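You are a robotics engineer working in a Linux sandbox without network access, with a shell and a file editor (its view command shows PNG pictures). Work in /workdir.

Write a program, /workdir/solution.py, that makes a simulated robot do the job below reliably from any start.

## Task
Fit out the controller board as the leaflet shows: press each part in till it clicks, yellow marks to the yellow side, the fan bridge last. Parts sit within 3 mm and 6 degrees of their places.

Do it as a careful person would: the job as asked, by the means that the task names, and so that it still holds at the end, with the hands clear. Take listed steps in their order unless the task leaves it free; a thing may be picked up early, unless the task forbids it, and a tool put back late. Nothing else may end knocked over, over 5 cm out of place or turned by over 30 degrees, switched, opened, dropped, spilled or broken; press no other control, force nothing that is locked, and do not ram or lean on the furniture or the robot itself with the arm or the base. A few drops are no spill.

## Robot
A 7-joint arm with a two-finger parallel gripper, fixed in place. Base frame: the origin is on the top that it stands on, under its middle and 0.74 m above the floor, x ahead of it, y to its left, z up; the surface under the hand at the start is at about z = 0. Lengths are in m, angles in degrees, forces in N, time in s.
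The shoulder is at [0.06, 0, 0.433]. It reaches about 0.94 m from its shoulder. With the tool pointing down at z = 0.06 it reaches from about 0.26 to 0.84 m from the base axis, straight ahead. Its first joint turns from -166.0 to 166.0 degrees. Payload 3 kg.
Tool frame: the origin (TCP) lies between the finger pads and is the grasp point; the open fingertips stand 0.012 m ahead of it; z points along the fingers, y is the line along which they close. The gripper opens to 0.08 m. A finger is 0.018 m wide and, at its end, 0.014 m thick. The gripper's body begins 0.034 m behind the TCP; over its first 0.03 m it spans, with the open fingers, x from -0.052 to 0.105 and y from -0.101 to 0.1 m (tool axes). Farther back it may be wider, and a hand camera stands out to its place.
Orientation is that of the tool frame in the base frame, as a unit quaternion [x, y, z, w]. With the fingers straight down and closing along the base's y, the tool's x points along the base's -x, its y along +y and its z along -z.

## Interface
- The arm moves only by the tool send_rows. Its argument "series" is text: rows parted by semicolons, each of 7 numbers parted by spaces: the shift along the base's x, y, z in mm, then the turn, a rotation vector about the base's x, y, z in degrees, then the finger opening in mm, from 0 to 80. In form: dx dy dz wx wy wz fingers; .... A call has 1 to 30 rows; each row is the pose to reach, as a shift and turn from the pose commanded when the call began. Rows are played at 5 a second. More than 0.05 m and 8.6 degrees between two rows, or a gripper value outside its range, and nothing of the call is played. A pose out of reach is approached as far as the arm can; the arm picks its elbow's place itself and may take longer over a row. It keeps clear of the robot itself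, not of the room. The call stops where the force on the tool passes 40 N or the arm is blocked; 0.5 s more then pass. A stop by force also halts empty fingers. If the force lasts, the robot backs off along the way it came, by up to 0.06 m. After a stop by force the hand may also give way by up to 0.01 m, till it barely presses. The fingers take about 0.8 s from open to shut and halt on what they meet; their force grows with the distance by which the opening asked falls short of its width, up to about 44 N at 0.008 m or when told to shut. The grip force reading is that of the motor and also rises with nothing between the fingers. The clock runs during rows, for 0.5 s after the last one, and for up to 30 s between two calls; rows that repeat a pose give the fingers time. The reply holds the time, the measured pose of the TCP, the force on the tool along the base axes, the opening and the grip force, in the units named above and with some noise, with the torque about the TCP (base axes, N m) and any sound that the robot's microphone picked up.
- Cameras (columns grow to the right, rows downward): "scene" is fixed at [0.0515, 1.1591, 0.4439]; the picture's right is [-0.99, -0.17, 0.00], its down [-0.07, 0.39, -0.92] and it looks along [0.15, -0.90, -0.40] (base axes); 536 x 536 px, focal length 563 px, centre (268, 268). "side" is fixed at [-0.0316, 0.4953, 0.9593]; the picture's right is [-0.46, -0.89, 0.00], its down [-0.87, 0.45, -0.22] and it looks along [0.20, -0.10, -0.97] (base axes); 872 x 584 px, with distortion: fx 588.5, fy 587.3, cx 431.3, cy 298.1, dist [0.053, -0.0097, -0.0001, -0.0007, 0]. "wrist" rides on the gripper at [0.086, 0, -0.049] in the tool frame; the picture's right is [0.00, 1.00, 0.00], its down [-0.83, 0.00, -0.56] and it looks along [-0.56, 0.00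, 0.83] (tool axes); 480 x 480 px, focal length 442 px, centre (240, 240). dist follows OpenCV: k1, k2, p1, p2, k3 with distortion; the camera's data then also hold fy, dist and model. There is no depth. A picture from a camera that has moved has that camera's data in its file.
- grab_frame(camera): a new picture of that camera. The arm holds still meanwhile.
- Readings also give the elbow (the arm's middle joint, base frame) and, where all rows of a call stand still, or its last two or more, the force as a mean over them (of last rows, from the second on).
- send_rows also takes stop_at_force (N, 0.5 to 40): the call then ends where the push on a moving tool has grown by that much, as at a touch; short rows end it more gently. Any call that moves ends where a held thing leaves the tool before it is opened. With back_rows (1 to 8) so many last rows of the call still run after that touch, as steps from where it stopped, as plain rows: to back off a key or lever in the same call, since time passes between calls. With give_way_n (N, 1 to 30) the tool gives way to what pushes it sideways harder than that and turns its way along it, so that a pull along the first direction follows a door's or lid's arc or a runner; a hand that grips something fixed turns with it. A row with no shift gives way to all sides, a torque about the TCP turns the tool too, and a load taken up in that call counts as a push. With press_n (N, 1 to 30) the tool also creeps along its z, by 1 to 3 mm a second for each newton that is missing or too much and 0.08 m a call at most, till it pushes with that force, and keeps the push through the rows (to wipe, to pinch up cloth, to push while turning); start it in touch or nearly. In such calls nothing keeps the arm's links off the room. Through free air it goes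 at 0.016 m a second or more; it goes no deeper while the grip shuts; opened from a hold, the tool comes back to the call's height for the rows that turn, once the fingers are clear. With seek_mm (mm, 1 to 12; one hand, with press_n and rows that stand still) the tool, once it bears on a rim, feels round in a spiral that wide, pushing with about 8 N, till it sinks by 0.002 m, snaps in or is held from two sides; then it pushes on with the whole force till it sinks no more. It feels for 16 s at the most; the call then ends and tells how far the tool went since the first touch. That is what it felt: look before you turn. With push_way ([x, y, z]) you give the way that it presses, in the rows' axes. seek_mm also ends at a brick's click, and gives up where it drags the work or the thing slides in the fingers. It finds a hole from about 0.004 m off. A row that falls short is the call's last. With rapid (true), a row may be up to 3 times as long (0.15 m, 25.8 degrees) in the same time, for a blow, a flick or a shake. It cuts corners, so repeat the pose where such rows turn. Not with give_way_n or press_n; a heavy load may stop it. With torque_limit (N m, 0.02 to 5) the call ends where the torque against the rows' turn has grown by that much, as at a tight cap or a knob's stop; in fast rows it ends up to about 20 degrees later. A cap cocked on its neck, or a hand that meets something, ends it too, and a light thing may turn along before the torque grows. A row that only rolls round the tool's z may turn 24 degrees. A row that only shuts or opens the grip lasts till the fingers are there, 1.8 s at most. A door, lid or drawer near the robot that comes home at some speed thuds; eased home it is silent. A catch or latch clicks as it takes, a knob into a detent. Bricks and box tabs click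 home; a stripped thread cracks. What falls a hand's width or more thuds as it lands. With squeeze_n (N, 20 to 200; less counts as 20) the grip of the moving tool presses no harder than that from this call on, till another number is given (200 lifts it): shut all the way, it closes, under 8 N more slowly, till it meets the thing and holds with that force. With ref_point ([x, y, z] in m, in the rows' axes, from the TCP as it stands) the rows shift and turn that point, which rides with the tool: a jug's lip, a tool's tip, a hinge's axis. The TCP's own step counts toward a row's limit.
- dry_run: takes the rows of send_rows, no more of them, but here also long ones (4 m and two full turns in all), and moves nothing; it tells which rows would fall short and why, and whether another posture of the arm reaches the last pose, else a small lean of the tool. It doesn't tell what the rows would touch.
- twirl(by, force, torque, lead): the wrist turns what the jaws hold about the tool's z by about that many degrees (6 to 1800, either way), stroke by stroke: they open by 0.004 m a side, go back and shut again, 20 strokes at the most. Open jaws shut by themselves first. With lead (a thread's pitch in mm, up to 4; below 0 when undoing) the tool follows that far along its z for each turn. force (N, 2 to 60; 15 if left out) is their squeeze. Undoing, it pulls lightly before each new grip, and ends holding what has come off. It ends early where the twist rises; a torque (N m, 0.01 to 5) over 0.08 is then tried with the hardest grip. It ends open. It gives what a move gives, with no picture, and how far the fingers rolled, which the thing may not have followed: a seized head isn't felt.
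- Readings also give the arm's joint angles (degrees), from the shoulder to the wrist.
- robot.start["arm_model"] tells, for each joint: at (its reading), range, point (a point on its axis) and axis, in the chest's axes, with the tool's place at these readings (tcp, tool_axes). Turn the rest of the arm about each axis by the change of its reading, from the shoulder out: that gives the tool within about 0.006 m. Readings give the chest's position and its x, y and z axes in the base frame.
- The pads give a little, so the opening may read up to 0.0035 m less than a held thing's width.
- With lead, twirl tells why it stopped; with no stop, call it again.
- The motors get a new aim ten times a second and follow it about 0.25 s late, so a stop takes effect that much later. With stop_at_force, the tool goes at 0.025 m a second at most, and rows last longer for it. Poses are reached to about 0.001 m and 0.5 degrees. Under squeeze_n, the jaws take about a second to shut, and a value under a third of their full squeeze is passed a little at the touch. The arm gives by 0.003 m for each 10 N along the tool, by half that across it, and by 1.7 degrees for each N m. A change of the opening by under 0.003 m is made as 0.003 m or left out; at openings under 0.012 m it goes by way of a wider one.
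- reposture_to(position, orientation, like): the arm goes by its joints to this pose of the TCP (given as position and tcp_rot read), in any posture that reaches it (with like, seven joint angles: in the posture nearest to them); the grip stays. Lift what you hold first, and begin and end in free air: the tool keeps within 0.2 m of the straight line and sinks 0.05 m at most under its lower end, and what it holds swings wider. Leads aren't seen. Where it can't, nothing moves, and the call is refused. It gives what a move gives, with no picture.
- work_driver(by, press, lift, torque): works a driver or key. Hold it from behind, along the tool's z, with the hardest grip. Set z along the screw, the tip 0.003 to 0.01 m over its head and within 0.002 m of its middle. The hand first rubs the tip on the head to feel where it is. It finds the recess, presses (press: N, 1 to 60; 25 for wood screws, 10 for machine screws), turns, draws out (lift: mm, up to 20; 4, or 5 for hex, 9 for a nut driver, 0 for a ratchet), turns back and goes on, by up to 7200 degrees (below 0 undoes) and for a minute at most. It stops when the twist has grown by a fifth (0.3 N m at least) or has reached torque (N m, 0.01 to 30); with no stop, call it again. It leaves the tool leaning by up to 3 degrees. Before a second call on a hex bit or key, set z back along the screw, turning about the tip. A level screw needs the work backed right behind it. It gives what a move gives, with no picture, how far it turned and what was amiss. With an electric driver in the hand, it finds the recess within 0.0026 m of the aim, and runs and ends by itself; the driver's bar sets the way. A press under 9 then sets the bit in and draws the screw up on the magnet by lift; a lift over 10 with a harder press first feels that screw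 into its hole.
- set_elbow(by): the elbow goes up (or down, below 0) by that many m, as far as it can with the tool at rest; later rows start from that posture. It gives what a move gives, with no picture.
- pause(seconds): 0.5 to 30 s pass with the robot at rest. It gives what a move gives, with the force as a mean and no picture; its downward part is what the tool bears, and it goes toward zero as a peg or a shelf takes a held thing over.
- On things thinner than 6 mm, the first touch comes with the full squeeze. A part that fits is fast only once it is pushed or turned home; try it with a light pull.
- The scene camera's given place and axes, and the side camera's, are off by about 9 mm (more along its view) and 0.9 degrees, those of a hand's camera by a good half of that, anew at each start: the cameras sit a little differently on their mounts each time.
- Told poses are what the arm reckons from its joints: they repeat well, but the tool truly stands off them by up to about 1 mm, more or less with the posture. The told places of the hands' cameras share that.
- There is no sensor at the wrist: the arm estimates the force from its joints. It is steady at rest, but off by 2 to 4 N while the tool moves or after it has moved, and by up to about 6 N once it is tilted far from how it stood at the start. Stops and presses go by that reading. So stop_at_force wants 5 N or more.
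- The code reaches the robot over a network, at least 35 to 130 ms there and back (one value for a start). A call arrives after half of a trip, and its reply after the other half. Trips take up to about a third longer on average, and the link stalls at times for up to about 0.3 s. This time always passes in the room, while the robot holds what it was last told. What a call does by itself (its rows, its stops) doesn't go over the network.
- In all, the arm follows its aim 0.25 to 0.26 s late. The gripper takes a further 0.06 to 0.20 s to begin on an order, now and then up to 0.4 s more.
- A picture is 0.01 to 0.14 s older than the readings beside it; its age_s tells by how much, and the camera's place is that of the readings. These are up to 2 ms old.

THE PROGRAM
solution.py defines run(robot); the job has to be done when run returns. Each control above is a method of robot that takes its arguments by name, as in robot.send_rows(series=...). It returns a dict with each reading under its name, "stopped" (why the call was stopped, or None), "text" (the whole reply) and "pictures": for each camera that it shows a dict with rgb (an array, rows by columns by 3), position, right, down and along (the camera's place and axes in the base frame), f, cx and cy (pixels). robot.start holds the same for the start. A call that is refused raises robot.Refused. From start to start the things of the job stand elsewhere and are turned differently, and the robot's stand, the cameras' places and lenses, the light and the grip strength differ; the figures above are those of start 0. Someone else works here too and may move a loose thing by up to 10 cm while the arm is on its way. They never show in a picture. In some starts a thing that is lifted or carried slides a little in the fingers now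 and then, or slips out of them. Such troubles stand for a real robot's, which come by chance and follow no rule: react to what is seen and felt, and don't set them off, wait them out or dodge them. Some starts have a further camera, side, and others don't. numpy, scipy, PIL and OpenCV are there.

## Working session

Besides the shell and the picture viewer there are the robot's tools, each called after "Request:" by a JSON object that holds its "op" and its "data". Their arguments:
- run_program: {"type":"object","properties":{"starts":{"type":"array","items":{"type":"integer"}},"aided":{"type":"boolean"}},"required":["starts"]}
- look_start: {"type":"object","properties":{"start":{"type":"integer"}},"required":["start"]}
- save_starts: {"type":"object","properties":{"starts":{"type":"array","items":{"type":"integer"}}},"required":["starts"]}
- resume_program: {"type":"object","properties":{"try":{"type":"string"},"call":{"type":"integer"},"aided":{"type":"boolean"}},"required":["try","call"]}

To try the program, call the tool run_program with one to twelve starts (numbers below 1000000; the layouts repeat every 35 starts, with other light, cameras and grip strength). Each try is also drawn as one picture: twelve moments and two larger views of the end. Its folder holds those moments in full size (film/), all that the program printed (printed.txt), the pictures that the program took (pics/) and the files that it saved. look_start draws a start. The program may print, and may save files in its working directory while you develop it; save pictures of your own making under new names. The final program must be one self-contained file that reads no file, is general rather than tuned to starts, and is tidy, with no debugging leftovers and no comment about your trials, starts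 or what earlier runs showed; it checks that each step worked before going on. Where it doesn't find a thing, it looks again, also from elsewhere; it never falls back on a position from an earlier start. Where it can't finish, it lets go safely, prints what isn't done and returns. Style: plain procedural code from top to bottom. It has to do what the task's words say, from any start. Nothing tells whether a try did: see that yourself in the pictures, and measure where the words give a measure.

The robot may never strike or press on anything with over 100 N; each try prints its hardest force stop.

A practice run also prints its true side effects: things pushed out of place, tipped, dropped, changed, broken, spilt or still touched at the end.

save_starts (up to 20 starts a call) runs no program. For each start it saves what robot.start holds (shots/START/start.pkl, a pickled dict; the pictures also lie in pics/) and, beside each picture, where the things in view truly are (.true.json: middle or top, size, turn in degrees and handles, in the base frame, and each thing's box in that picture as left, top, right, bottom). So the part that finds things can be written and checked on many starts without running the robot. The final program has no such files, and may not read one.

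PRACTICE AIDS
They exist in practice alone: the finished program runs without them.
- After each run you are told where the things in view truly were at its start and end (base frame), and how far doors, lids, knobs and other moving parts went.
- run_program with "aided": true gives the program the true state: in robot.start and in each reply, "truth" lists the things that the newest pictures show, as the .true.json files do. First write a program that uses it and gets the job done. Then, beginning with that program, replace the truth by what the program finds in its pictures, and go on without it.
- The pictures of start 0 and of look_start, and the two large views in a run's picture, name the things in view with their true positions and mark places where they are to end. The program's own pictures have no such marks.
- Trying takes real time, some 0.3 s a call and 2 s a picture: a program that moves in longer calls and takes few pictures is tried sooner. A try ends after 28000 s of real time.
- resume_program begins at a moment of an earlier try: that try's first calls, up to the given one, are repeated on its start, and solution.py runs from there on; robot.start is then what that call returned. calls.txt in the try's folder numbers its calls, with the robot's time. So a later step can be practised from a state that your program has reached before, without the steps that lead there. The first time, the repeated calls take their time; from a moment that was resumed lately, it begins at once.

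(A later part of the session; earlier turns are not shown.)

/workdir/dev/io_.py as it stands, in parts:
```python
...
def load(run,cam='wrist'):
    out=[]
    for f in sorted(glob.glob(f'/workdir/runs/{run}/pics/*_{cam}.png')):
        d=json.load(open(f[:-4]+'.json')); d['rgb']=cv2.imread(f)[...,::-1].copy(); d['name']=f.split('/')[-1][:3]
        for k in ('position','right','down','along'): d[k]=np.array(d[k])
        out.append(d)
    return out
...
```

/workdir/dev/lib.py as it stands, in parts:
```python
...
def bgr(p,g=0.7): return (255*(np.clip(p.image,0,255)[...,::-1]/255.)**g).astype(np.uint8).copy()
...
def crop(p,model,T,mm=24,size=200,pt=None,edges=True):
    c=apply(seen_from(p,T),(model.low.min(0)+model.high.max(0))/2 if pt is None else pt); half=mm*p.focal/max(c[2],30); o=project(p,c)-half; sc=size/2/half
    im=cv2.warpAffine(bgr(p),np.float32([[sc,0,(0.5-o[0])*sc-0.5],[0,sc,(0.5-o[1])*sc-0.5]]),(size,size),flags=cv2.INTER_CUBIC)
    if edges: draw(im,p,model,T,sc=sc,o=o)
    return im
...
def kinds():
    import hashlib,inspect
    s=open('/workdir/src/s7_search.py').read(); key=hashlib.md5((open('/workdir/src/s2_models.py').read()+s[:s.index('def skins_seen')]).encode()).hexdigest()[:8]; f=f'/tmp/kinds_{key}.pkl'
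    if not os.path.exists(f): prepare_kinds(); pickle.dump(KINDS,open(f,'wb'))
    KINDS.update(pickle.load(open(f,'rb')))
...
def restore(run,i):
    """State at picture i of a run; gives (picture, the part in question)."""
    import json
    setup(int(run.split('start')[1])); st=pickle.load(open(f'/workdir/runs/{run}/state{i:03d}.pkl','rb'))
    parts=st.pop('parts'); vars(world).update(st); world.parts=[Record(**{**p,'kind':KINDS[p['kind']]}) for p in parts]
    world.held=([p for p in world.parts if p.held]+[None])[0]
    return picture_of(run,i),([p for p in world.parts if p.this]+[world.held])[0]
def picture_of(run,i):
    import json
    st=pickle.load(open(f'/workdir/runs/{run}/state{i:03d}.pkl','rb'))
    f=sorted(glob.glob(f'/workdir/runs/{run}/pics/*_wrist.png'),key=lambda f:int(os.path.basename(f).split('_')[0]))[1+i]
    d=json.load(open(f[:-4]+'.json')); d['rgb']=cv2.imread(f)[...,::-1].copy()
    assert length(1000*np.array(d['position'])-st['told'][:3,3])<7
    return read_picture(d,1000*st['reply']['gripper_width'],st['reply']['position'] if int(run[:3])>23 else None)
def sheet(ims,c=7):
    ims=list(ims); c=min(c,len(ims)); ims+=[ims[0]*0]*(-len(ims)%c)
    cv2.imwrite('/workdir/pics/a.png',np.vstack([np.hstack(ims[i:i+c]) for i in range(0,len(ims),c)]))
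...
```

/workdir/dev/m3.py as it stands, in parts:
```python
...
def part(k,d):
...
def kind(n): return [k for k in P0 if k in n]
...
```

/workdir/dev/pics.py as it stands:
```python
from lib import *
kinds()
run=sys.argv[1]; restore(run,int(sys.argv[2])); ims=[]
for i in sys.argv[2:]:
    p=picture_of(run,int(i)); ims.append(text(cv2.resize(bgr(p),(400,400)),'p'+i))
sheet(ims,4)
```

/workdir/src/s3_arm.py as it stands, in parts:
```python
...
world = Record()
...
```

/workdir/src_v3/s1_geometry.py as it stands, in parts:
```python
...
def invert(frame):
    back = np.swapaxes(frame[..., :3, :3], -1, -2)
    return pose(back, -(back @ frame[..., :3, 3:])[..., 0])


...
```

```bash
cd /workdir; grep -n -E '^plan|^!|limit|blocked' runs/035_start66/log.txt | cut -c1-170 | head -60
```

```text
15:plan blue driver lay w22 o32 c14.9 pick +5 place +5 at (277.2 92.7 19.9) tilt 94 t=78 [p11 t2]
19:! posture [-26.  20.  10. 166. -20.  -3.  34.] [  7.  26.   7. 151.  -1.   3.  50.] [p12 t3]
20:! dropped [p12 t3]
21:! look around [p14 t3]
34:plan blue driver lay w14 o24 c21.5 pick -5 place -5 at (150.0 -81.0 19.9) tilt 94 t=151 [p19 t7]
40:plan blue driver stand w14 o24 c10.9 pick +58 place -36 at (258.0 46.0 18.0) tilt 0 t=188 [p22 t10]
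48:plan blue driver seat w11 o21 c5.5 pick +0 place +0 at (-60.0 32.0 34.6) tilt 0 t=239 [p26 t14]
52:! dropped [p27 t15]
54:! look around [p29 t17]
64:plan blue driver lay w22 o32 c17.1 pick +7 place +7 at (-174.0 -81.0 19.9) tilt 94 t=312 [p34 t21]
70:plan blue driver stand w14 o24 c11.0 pick +58 place -36 at (150.0 -86.0 18.0) tilt 0 t=358 [p37 t24]
77:plan blue driver seat w11 o21 c9.2 pick +21 place +21 at (-60.0 32.0 34.6) tilt 0 t=400 [p41 t28]
84:! no press [p43 t31]
86:plan blue driver lay w22 o32 c12.8 pick -12 place -12 at (-186.0 -81.2 22.9) tilt 105 t=449 [p45 t33]
92:plan blue driver stand w11 o21 c16.5 pick -30 place +61 at (-174.3 -87.2 20.0) tilt 14 t=509 [p48 t36]
99:plan blue driver seat w11 o21 c5.5 pick -3 place -3 at (-20.0 32.0 34.6) tilt 0 t=547 [p52 t40]
113:plan blue driver lay w20 o30 c13.7 pick -1 place -1 at (-234.0 -81.1 20.7) tilt 103 t=604 [p56 t45]
119:plan blue driver stand w14 o24 c15.6 pick +58 place -38 at (185.4 -86.2 18.8) tilt 7 t=638 [p59 t48]
127:plan blue driver seat w11 o21 c5.4 pick +0 place +0 at (20.0 32.0 34.6) tilt 0 t=687 [p64 t55]
140:plan red driver stand w14 o24 c11.8 pick -25 place +59 at (-198.0 -86.6 18.8) tilt 7 t=731 [p66 t58]
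147:plan red driver seat w11 o21 c4.4 pick +0 place +0 at (60.0 32.0 34.6) tilt 0 t=764 [p70 t62]
161:plan red fuse seat w5 o15 c11.5 pick -15 place -15 at (-70.0 -8.0 34.6) tilt 0 t=820 [p74 t67]
175:plan blue fuse lay w19 o24 c30.1 pick +6 place +6 at (162.8 -83.1 14.5) tilt 90 t=879 [p78 t72]
181:plan blue fuse slot w19 o29 c18.9 pick +57 place -33 at (-255.0 -1.3 21.8) tilt 0 t=913 [p81 t75]
188:plan blue fuse seat w5 o15 c3.9 pick +0 place +0 at (-28.0 -8.0 34.6) tilt 0 t=955 [p85 t79]
202:plan radio seat w16 o26 c5.6 pick +0 place +0 at (68.0 -10.0 34.6) tilt 0 t=1012 [p89 t84]
217:plan relay seat w23 o33 c2.7 pick -0 place +0 at (18.0 -10.0 34.6) tilt 0 t=1070 [p93 t89]
221:! dropped [p94 t90]
226:plan relay lay w23 o33 c6.1 pick +3 place +3 at (138.0 -78.6 19.8) tilt 90 t=1093 [p96 t96]
230:! dropped [p97 t97]
234:plan relay seat w23 o33 c2.6 pick -0 place +0 at (18.0 -10.0 34.6) tilt 0 t=1121 [p99 t103]
237:! no grip [ 0.4 -0.7 10.3] [p100 t104]
238:! look around [p102 t104]
250:plan relay lay w23 o33 c10.5 pick +21 place +21 at (251.6 30.3 19.8) tilt 90 t=1151 [p105 t104]
254:! posture [ 19.   4.   0. 157. -31.  35. -28.] [ 28.  31.   1. 144.   2.  26.  -1.] [p106 t105]
255:! dropped [p106 t105]
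258:plan relay lay w26 o36 c15.5 pick -0 place +0 at (251.6 30.3 19.8) tilt 90 t=1190 [p108 t109]
261:   > e on the tool passed its limit at 40 N (the readings are from after the stop)  [ 0. -0.  0.] 
262:! dropped [p109 t110]
272:! look around [p116 t124]
287:plan relay seat w23 o33 c5.7 pick +15 place +15 at (18.0 -10.0 34.6) tilt 0 t=1270 [p121 t128]
290:! no grip [-0.9 -1.1 -0.8] [p122 t129]
294:plan relay seat w16 o26 c3.7 pick +0 place +0 at (18.0 -10.0 34.6) tilt 0 t=1298 [p125 t136]
299:plan relay seat w23 o33 c10.1 pick -22 place +21 at (18.0 -10.0 34.6) tilt 0 t=1318 [p129 t144]
303:plan relay stand w23 o33 c8.3 pick +7 place +52 at (-138.0 -86.3 19.4) tilt 2 t=1338 [p133 t150]
305:   > in row 1: the force on the tool passed its limit at 51 N (the readings are from af  [ 1. -0. -1.] 
307:! dropped [p134 t151]
309:plan relay lay w29 o39 c15.9 pick +27 place +27 at (-174.0 -78.6 19.8) tilt 90 t=1360 [p136 t153]
313:! dropped [p137 t154]
315:plan relay seat w23 o33 c5.8 pick -9 place -9 at (18.0 -10.0 34.6) tilt 0 t=1382 [p139 t156]
322:plan relay lay w23 o33 c8.8 pick +6 place +6 at (-234.0 -78.6 19.8) tilt 90 t=1407 [p143 t169]
325:! no grip [ 0.2  0.3 -0.1] [p144 t170]
328:plan relay stand w23 o33 c10.9 pick +7 place +64 at (-174.1 -86.2 19.4) tilt 2 t=1437 [p147 t175]
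331:! no grip [ 0.2 -0.2  0.5] [p148 t176]
333:plan relay lay w23 o33 c9.9 pick -12 place -12 at (-234.0 -78.6 19.8) tilt 90 t=1462 [p150 t178]
337:plan relay lay w23 o33 c17.5 pick +0 place +0 at (-234.0 -78.6 19.8) tilt 90 t=1480 [p153 t183]
340:! no grip [-0.5  0.   0.5] [p154 t184]
342:plan relay lay w32 o37 c32.3 pick +27 place +27 at (-138.0 -78.6 19.8) tilt 90 t=1505 [p156 t186]
345:! no grip [ 1.   1.7 11.4] [p157 t187]
348:! FAILED relay [p159 t191]
```

View /workdir/runs/035_start66/film.png

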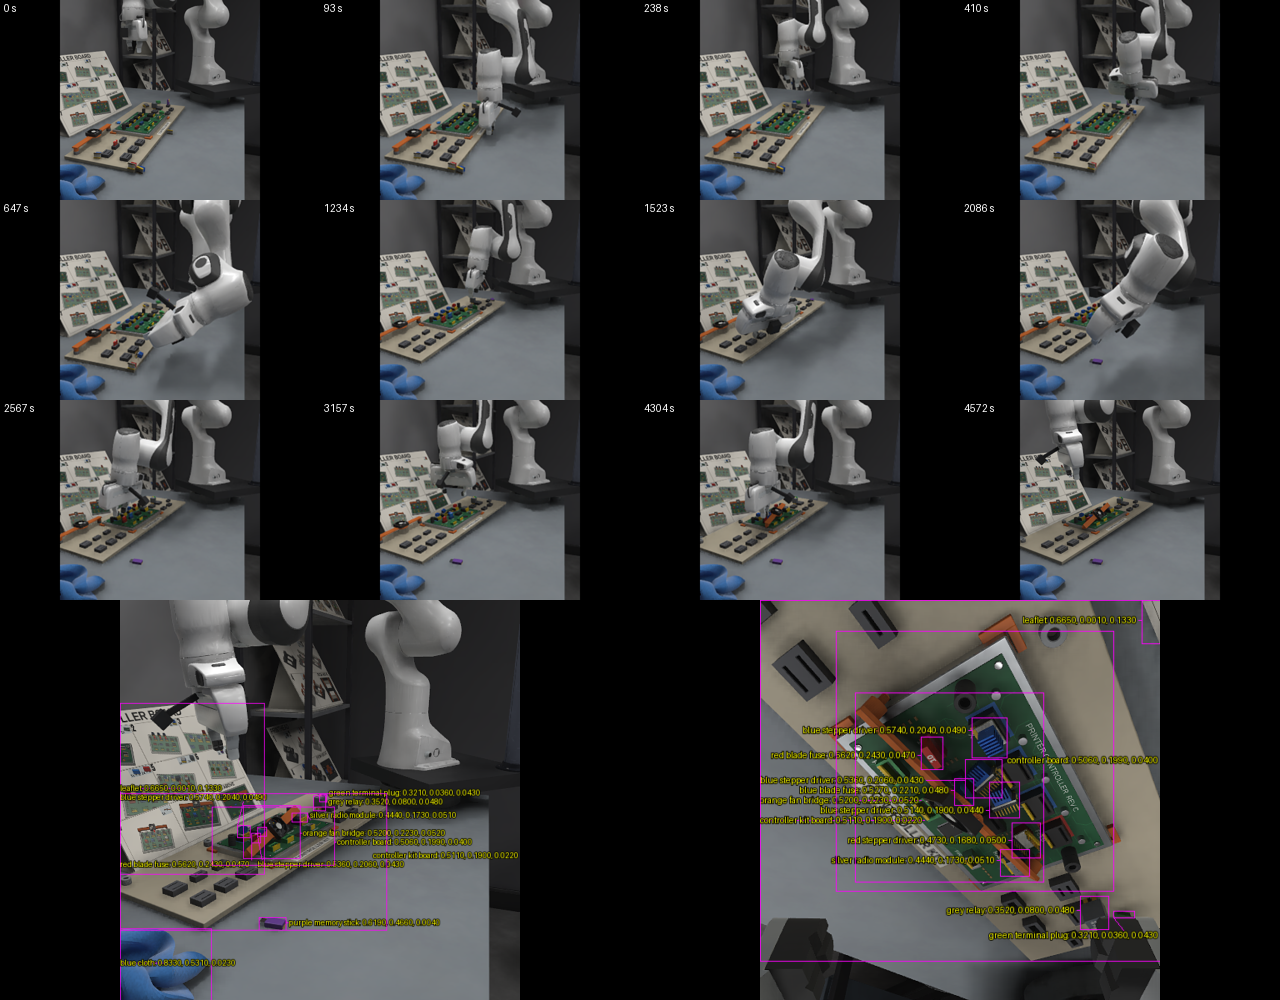

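```bash
cd /workdir; export OMP_NUM_THREADS=1 OPENBLAS_NUM_THREADS=1; sed -n '1,14p;77,85p;214,263p' runs/035_start66/log.txt | cut -c1-170; python dev/pics.py 035_start66 92 93 94 96 97 99 100 105 106 108 109 110
```

```text
  holder q 0.12 
  rough fan bridge (-186.9 97.1 27.3) tilt 19 2846 
  rough plug (149.2 -33.8 15.9) tilt 90 477 
  rough plug (293.6 34.7 16.3) tilt 88 477 
  rough blue driver (-22.8 -117.6 5.4) tilt 94 319 
  rough blue fuse (-18.0 99.1 15.3) tilt 90 278 
  rough blue driver (-290.6 -110.0 7.7) tilt 82 262 
  rough red driver (-300.3 -91.7 19.2) tilt 103 226 
  rough blue driver (-279.9 22.4 21.1) tilt 103 220 
  rough memory stick (264.1 -26.1 22.5) tilt 5 128 
  rough red fuse (-203.7 4.6 21.4) tilt 13 93 
  rough radio (217.9 73.1 17.2) tilt 9 457 
  rough relay (193.6 20.7 22.4) tilt 3 203 
  seen blue driver (-21.9 -117.4 8.1) tilt 94 merit 317.0 0.29  [p11 t0]
plan blue driver seat w11 o21 c9.2 pick +21 place +21 at (-60.0 32.0 34.6) tilt 0 t=400 [p41 t28]
  check moved [-0.9 -0.  -0.2] 0.0 [348. 419. 342. 313. 346.] [0.3  0.36 0.29 0.35 0.29] [p42 t28]
  grip 10.6 of 10.6 room 11.4 off [-0.3 -0.2 -0.1] 
  in hand [-0.2 -0.2 -0.3] [ 0.  -0.2 -0. ] q 0.23 [p43 t29]
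  board [-0.6  0.2  0.4] [-0.2 -0.  -0.1] q 0.34 
   > in row 10: it sank and bears again, or is held from two sides the tool went since the first touch: [-0.0004, -0.0003, -0.005] | heard: snap [-0. -1.  2.] 
  sought to [ 0.   0.6 -0.4] of 6.0 clicks 1 width 10.6 
! no press [p43 t31]
  seen blue driver (8.2 167.3 11.1) tilt 105 merit 257.0 0.26  [p45 t31]
  pressed to 0.5 clicks 1 
  holder q 0.06 
  seen relay (193.8 20.6 19.2) tilt 0 merit 256.0 0.3  [p93 t87]
plan relay seat w23 o33 c2.7 pick -0 place +0 at (18.0 -10.0 34.6) tilt 0 t=1070 [p93 t89]
  check moved [0.5 0.9 0.9] 1.0 [506. 645. 640. 483. 368.] [0.26 0.39 0.38 0.24 0.18] [p94 t89]
  grip 22.5 of 23.0 room 11.8 off [ 0.1 -0.2  0.2] 
   >  thing left the tool  [ 1. -1. -1.] 
! dropped [p94 t90]
  holder q 0.01 
  seen plug (105.2 -22.9 22.4) tilt 90 merit 145.0 0.31  [p96 t90]
  seen relay (165.3 23.3 19.9) tilt 90 merit 405.0 0.11 UNSURE [p96 t92]
  seen relay (112.6 17.8 14.6) tilt 90 merit 326.0 0.24  [p96 t94]
plan relay lay w23 o33 c6.1 pick +3 place +3 at (138.0 -78.6 19.8) tilt 90 t=1093 [p96 t96]
  check moved [-0.2 -0.  -0.1] 0.0 [418. 418. 377. 366. 363.] [0.19 0.19 0.17 0.12 0.1 ] [p97 t96]
  grip 23.0 of 23.0 room 7.3 off [0.3 0.1 0.7] 
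   >  thing left the tool  [2. 1. 1.] 
! dropped [p97 t97]
  seen plug (103.4 -65.6 26.1) tilt 180 merit 278.0 0.31  [p99 t97]
  seen relay (119.8 -54.7 14.9) tilt 90 merit 389.0 0.17  [p99 t99]
  seen relay (108.8 -114.8 7.3) tilt 0 merit 164.0 0.15  [p99 t101]
plan relay seat w23 o33 c2.6 pick -0 place +0 at (18.0 -10.0 34.6) tilt 0 t=1121 [p99 t103]
  check moved [ 2.2 -1.4 -1.9] 0.0 [ 49. 195. 184. 197. 165.] [0.05 0.2  0.15 0.15 0.09] [p100 t103]
   > in row 6: the force on the tool changed by as much as was asked  [2. 0. 1.] 
! no grip [ 0.4 -0.7 10.3] [p100 t104]
! look around [p102 t104]
  holder q 0.00 
  rough memory stick (230.7 -149.2 8.6) tilt 72 442 
  rough plug (281.9 31.1 11.0) tilt 90 405 
  rough plug (42.1 -74.7 25.8) tilt 118 142 
  rough plug (-94.4 -17.3 36.9) tilt 89 140 
  rough plug (57.3 -78.4 28.4) tilt 144 106 
  rough relay (167.9 -137.4 8.0) tilt 41 285 
  rough relay (-182.3 9.2 16.9) tilt 64 219 
  rough relay (110.7 -111.9 8.0) tilt 17 215 
  rough relay (222.8 -125.0 5.4) tilt 19 208 
  rough relay (-139.1 55.2 26.7) tilt 40 145 
plan relay lay w23 o33 c10.5 pick +21 place +21 at (251.6 30.3 19.8) tilt 90 t=1151 [p105 t104]
  check moved [-0.9 -1.  -0.5] 0.0 [465. 462. 447. 471. 379.] [0.13 0.13 0.1  0.1  0.08] [p106 t104]
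  grip 22.9 of 23.0 room 10.4 off [0.1 0.  0.1] 
   >  thing left the tool  [ 1.  0. -0.] 
! posture [ 19.   4.   0. 157. -31.  35. -28.] [ 28.  31.   1. 144.   2.  26.  -1.] [p106 t105]
! dropped [p106 t105]
  seen plug (105.2 -62.6 26.1) tilt 180 merit 258.0 0.3  [p108 t105]
  seen relay (121.7 -51.8 14.1) tilt 90 merit 273.0 0.21  [p108 t107]
plan relay lay w26 o36 c15.5 pick -0 place +0 at (251.6 30.3 19.8) tilt 90 t=1190 [p108 t109]
  check moved [-0.3  0.3 -0.1] 0.0 [466. 460. 344. 334. 334.] [0.18 0.18 0.12 0.11 0.13] [p109 t109]
  grip 25.0 of 26.4 room 8.0 off [-0.1  0.3 -0.7] 
   > e on the tool passed its limit at 40 N (the readings are from after the stop)  [ 0. -0.  0.] 
! dropped [p109 t110]
  holder q 0.03 
```

View /workdir/pics/a.png

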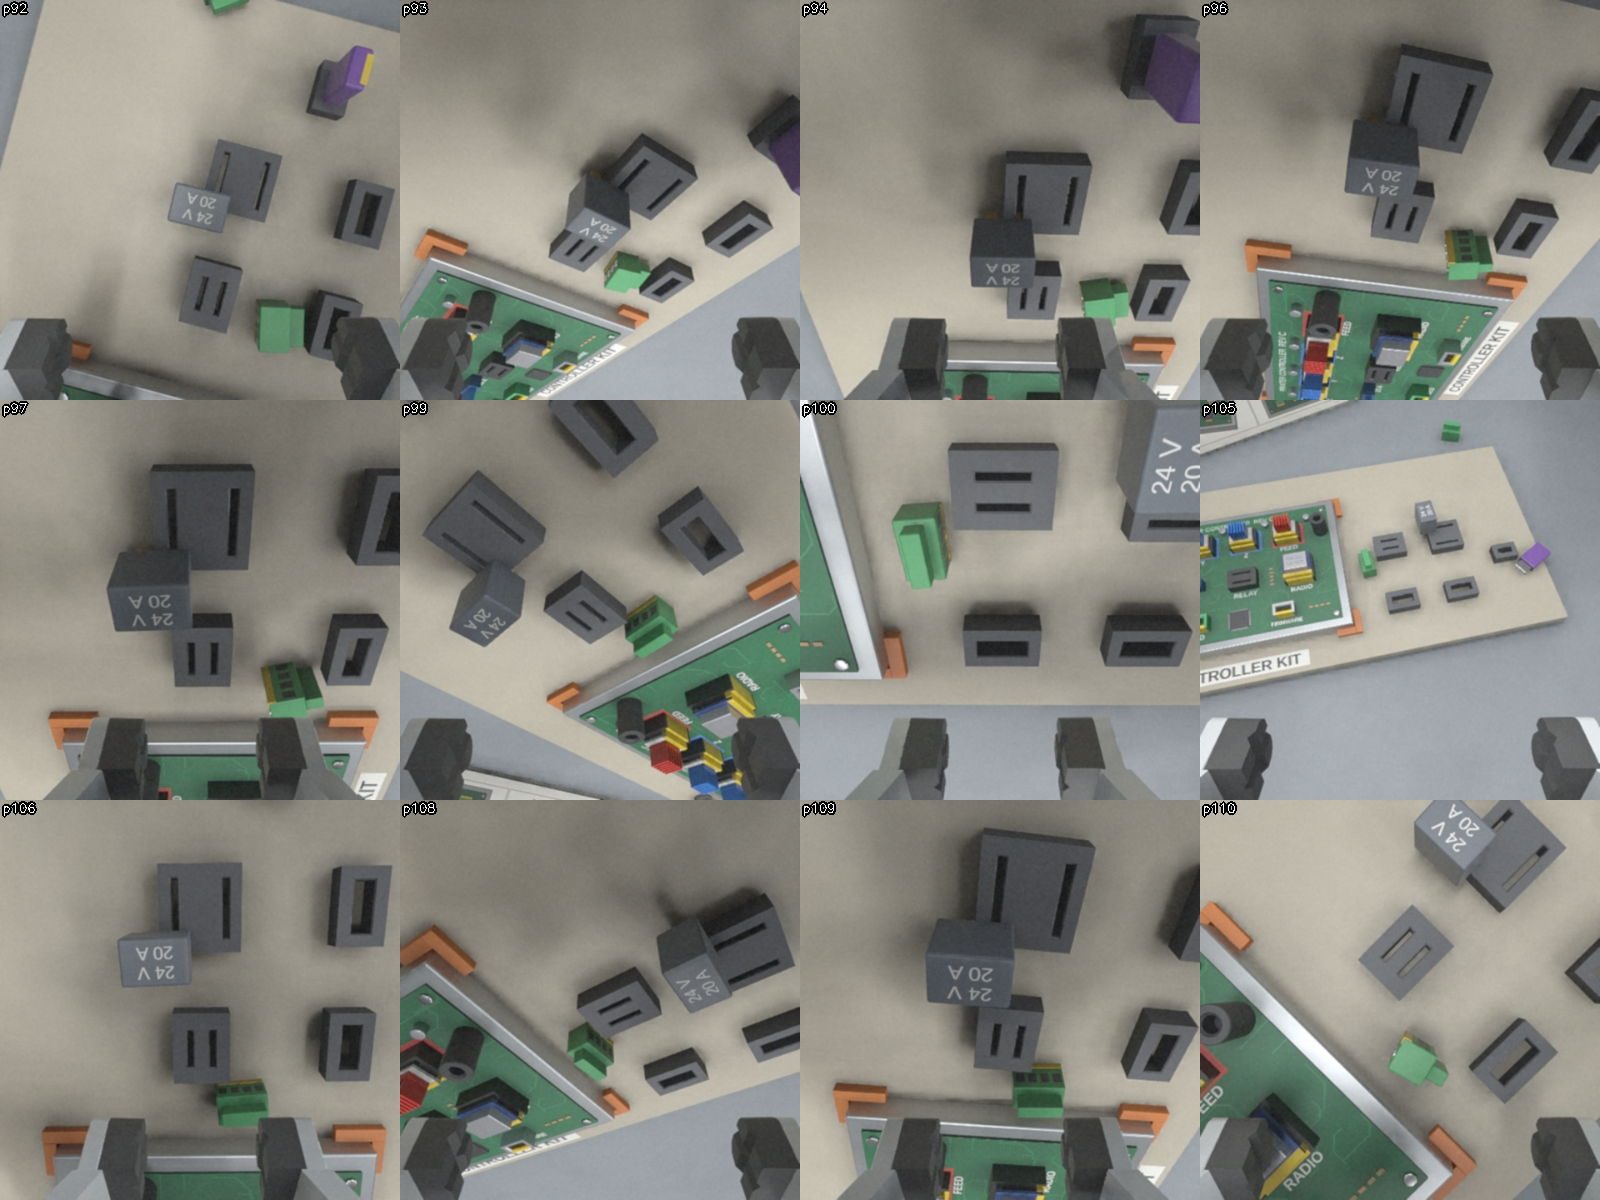

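```bash
cd /workdir; export OMP_NUM_THREADS=1 OPENBLAS_NUM_THREADS=1; grep -A14 -e '--- 31' all.txt | grep -i relay; cat > dev/t33.py <<'E'
from lib import *
kinds()
run='035_start66'; restore(run,94); part=[p for p in world.parts if p.kind.name=='relay'][0]; print(invert(world.board)@part.pose)
ims=[crop(picture_of(run,i),part.kind.model,part.pose,26,400,edges=False) for i in (92,93,94)]
for i,box in ((97,(110,120,290,300)),(99,(20,130,200,310)),(108,(280,90,460,270)),(109,(130,100,310,280)),(96,(150,90,330,270))):
    ims.append(cv2.resize(bgr(picture_of(run,i),0.55)[box[1]:box[3],box[0]:box[2]],(400,400),interpolation=cv2.INTER_CUBIC))
sheet(ims,4)
for i in (93,94,95,96,97,98):
    st=pickle.load(open(f'runs/{run}/state{i:03d}.pkl','rb')); print(i,[(t['name'][:12],t['centre'],t['yaw'],t.get('tilt')) for t in st['truth'] if 'relay' in t['name'] or 'kit' in t['name']])
E
python dev/t33.py; grep -n -E ' 10[6-9][0-9]\.[0-9]' runs/035_start66/calls.txt | cut -c1-200 | head -30
```

```text
   grey relay [0.38, 0.082, 0.03] [0.023, 0.016, 0.029] -43.0 2 [0.015, 0.045] 
[[ -0.    -1.    -0.07 310.49]
 [  0.    -0.07   1.   -17.96]
 [ -1.     0.     0.    10.76]
 [  0.     0.     0.     1.  ]]
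93 [('grey relay', [0.38, 0.082, 0.029], -44.0, 1), ('controller k', [0.509, 0.226, 0.011], -135.0, 0)]
94 [('grey relay', [0.38, 0.082, 0.029], -44.0, 1), ('controller k', [0.509, 0.226, 0.011], -135.0, 0)]
95 [('grey relay', [0.416, 0.098, 0.03], -41.0, 3), ('controller k', [0.54, 0.247, 0.011], -133.0, 0)]
96 [('grey relay', [0.416, 0.098, 0.03], -41.0, 3), ('controller k', [0.54, 0.247, 0.011], -133.0, 0)]
97 [('grey relay', [0.416, 0.098, 0.03], -41.0, 3), ('controller k', [0.54, 0.247, 0.011], -133.0, 0)]
98 [('grey relay', [0.335, 0.154, 0.03], -66.0, 4), ('controller k', [0.511, 0.235, 0.011], -158.0, 0)]
595:595 1060.9 s send_rows
596:596 1062.0 s send_rows
597:597 1063.8 s send_rows
598:598 1065.6 s reposture_to
599:599 1066.5 s reposture_to
600:600 1066.6 s grab_frame
601:601 1069.0 s reposture_to
602:602 1070.2 s reposture_to
603:603 1070.2 s grab_frame
604:604 1074.8 s send_rows
605:605 1076.4 s reposture_to
606:606 1076.5 s grab_frame
607:607 1079.0 s send_rows
608:608 1079.8 s send_rows
609:609 1081.2 s send_rows
610:610 1082.4 s send_rows
611:611 1083.4 s reposture_to
612:612 1085.1 s reposture_to
613:613 1087.0 s send_rows
614:614 1088.0 s reposture_to
615:615 1089.8 s reposture_to
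616:616 1089.8 s grab_frame
617:617 1092.1 s reposture_to
618:618 1093.1 s reposture_to
619:619 1093.2 s grab_frame
```

View /workdir/pics/a.png

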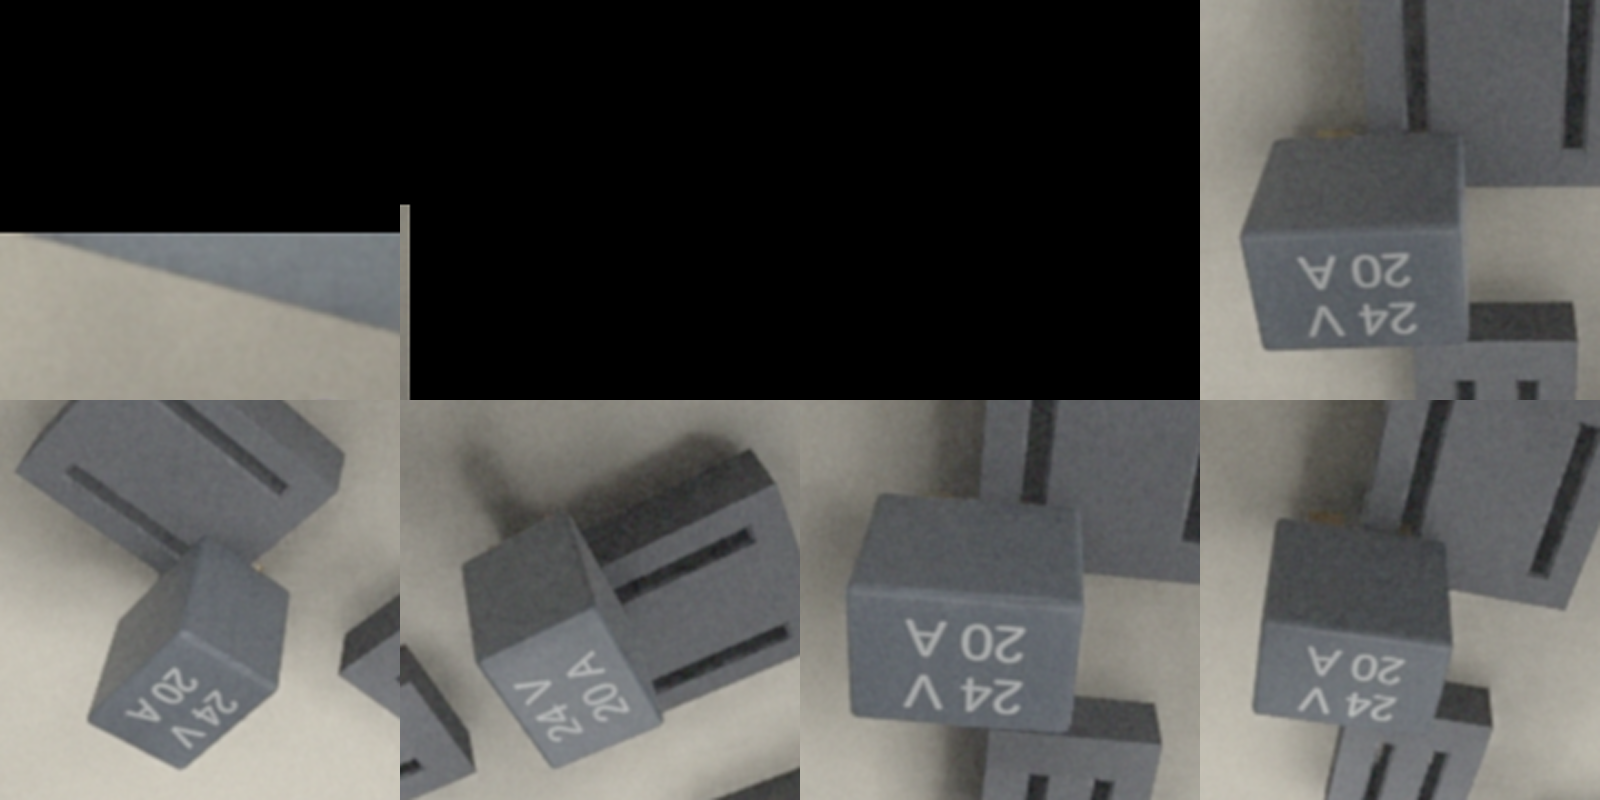

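Request:
{"op": "save_starts", "data": {"starts": [31,66,101,136,171,206]}}

```text
shots/31: start.pkl, pics/000_scene.true.json, pics/000_wrist.true.json, pics/000_side.true.json
shots/66: start.pkl, pics/000_scene.true.json, pics/000_wrist.true.json, pics/000_side.true.json
shots/101: start.pkl, pics/000_scene.true.json, pics/000_wrist.true.json, pics/000_side.true.json
shots/136: start.pkl, pics/000_scene.true.json, pics/000_wrist.true.json, pics/000_side.true.json
shots/171: start.pkl, pics/000_scene.true.json, pics/000_wrist.true.json, pics/000_side.true.json
shots/206: start.pkl, pics/000_scene.true.json, pics/000_wrist.true.json, pics/000_side.true.json
```

```bash
cd /workdir; export OMP_NUM_THREADS=1 OPENBLAS_NUM_THREADS=1; python - <<'E'
import pickle,glob
run='035_start66'
for i in range(93,170,4):
    st=pickle.load(open(f'runs/{run}/state{i:03d}.pkl','rb')); print(i,[(t['centre'],t['yaw'],t.get('tilt')) for t in st['truth'] if 'relay' in t['name'] or 'kit' in t['name']])
E
```

```text
93 [([0.38, 0.082, 0.029], -44.0, 1), ([0.509, 0.226, 0.011], -135.0, 0)]
97 [([0.416, 0.098, 0.03], -41.0, 3), ([0.54, 0.247, 0.011], -133.0, 0)]
101 [([0.336, 0.153, 0.03], -66.0, 2), ([0.511, 0.235, 0.011], -158.0, 0)]
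105 [([0.336, 0.153, 0.03], -66.0, 2), ([0.511, 0.235, 0.011], -158.0, 0)]
109 [([0.336, 0.15, 0.029], -66.0, 2), ([0.511, 0.233, 0.011], -158.0, 0)]
113 [([0.375, 0.054, 0.048], -54.0, 4), ([0.527, 0.173, 0.022], -145.0, 2)]
117 [([0.375, 0.054, 0.048], -54.0, 4), ([0.527, 0.173, 0.022], -145.0, 2)]
121 [([0.375, 0.054, 0.048], -54.0, 4), ([0.527, 0.173, 0.022], -145.0, 2)]
125 [([0.375, 0.054, 0.047], -53.0, 4), ([0.527, 0.173, 0.022], -145.0, 2)]
129 [([0.375, 0.054, 0.047], -53.0, 4), ([0.527, 0.173, 0.022], -145.0, 2)]
133 [([0.375, 0.054, 0.047], -53.0, 4), ([0.527, 0.173, 0.022], -145.0, 2)]
137 [([0.375, 0.054, 0.047], -53.0, 4), ([0.527, 0.173, 0.022], -145.0, 2)]
141 [([0.374, 0.054, 0.048], -53.0, 4), ([0.526, 0.174, 0.022], -145.0, 2)]
145 [([0.374, 0.054, 0.048], -53.0, 4), ([0.526, 0.174, 0.022], -145.0, 2)]
149 [([0.374, 0.054, 0.048], -53.0, 4), ([0.526, 0.174, 0.022], -145.0, 2)]
153 [([0.374, 0.054, 0.048], -53.0, 4), ([0.526, 0.174, 0.022], -145.0, 2)]
157 [([0.374, 0.054, 0.048], -53.0, 4), ([0.526, 0.174, 0.022], -145.0, 2)]
161 [([0.374, 0.054, 0.047], -50.0, 3), ([0.526, 0.174, 0.022], -145.0, 2)]
165 [([0.374, 0.054, 0.048], -53.0, 4), ([0.526, 0.174, 0.022], -145.0, 2)]
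169 [([0.374, 0.054, 0.048], -53.0, 4), ([0.526, 0.174, 0.022], -145.0, 2)]
```

```bash
cd /workdir; ls; wc -l src/*.py; cat dev/trace.py; cat dev/build.sh
```

```text
__pycache__
all.txt
dev
lst.py
pics
runs
shots
solution.py
src
src_v1
src_v2
src_v3
start0
stats_.py
  147 src/s1_geometry.py
  172 src/s2_models.py
  212 src/s3_arm.py
  121 src/s4_edges.py
  152 src/s5_pictures.py
  103 src/s6_colours.py
  395 src/s7_search.py
  242 src/s8_plans.py
  278 src/s9_actions.py
 1822 total


LOG, TILES = open('log.txt', 'w'), []
def note(*items):
    print(*items, '[p%d t%d]' % (len(SHOTS) - 1, len(TILES)) if str(items[0]).startswith(('plan', '  seen', '  check', '  in hand', '!')) else '', file=LOG, flush=True)
TRACKED = [0, 0]
def trace_reply():
    r = world.reply; extra = [l for l in r['text'].split('\n') if l.startswith(('heard', 'the tool went')) or 'reach' in l or 'short' in l]
    if r['stopped'] or extra: note('   >', (r['stopped'] or '').split(';')[0][8:90], ' | '.join(extra)[:200], np.round(r['ft_force']))
def where(T):
    d = invert(world.board) @ T
    return '(%.1f %.1f %.1f) tilt %.0f' % (*d[:3, 3], tilt_of(d))
def describe(plan):
    B = invert(world.board); a, b = B @ plan.pick, B @ plan.place
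    st = lambda T: (180 - tilt_of(T)) * np.sign(T[2, 0] + 1e-9)
    return '%s w%.0f o%.0f c%.1f pick %+.0f place %+.0f at %s' % (plan.purpose, plan.width, plan.opening, plan.cost, st(a), st(b), where(plan.goal))
def keep(views, part, tag):
    for p in views:
        size = 200; c = apply(seen_from(p, part.pose), part.kind.middle); half = part.kind.radius * 1.25 * p.focal / max(c[2], 30); o = project(p, c) - half; sc = size / 2 / half
        im = (255 * (np.clip(p.image, 0, 255)[..., ::-1] / 255.) ** 0.7).astype(np.uint8)
        im = cv2.warpAffine(im, np.float32([[sc, 0, (0.5 - o[0]) * sc - 0.5], [0, sc, (0.5 - o[1]) * sc - 0.5]]), (size, size), flags=cv2.INTER_CUBIC)
        for q in visible_edges(part.kind.model, p, seen_from(p, part.pose))[1]:
            cv2.circle(im, tuple(np.round(((q - o + 0.5) * sc - 0.5) * 16).astype(int)), 6, (255, 0, 255), -1, cv2.LINE_AA, 4)
        s = '%d %s p%d' % (len(TILES), tag, len(SHOTS) - 1)
        cv2.putText(im, s, (2, 12), 0, 0.42, (0, 0, 0), 3); cv2.putText(im, s, (2, 12), 0, 0.42, (255, 255, 255), 1)
        cv2.imwrite('tile%03d.jpg' % len(TILES), im); TILES.append(tag)
def dump(pictures):
    import pickle
    pickle.dump(dict(error=world.camera_error, board=world.board, told=[p.told for p in pictures], white=world.white, leaflet=world.leaflet), open('scene.pkl', 'wb'))
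SHOTS, TRUTH = [], []
def take_picture():
    import pickle, sys
    r = world.robot.grab_frame(camera='wrist'); picture = read_picture(r['pictures']['wrist']); TRUTH[:] = r.get('truth') or []
    f = sys._getframe(1); loc = f.f_locals
    st = {k: v for k, v in vars(world).items() if k not in ('robot', 'parts', 'held', 'reply', 'arm')}
    st['reply'] = {k: v for k, v in world.reply.items() if k not in ('pictures', 'truth')}
    st['parts'] = [{**{k: v for k, v in vars(p).items() if k not in ('views', 'kind')}, 'views': None, 'kind': p.kind.name, 'held': p is world.held, 'this': p is loc.get('part')} for p in world.parts]
    st['caller'] = f.f_code.co_name; st['told'] = picture.told; st['truth'] = list(TRUTH)
    pickle.dump(st, open('state%03d.pkl' % len(SHOTS), 'wb')); SHOTS.append(0)
    return picture
_run = run
def run(robot):
    import time, traceback, pickle
    np.set_printoptions(precision=2, suppress=True, linewidth=200)
    try:
        _run(robot)
    except Exception:
        traceback.print_exc(file=LOG); print('CRASH', traceback.format_exc()[-300:])
    note('cpu %.0f' % time.process_time()); LOG.flush()
_fit = fit
def fit(name, seat):
    import traceback
    try: ok = _fit(name, seat)
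    except Exception:
        traceback.print_exc(file=LOG); print('CRASH', traceback.format_exc()[-200:]); ok = False; world.held = None
        set_fingers(40); move(shift(z=60) @ tool_now())
    if not ok:
        note('! FAILED', name); print('FAILED', name)
        world.parts.append(Record(kind=KINDS[name], pose=shift(z=-500), sure=True, seated=True, merit=0, views=None))
    return True
#!/bin/bash
cd /workdir
if [ "$1" = final ]; then cat src/s*.py | grep -v '#D$' > solution.py; else cat src/s*.py dev/trace.py > solution.py; fi
python -m py_compile solution.py && wc -l solution.py
```

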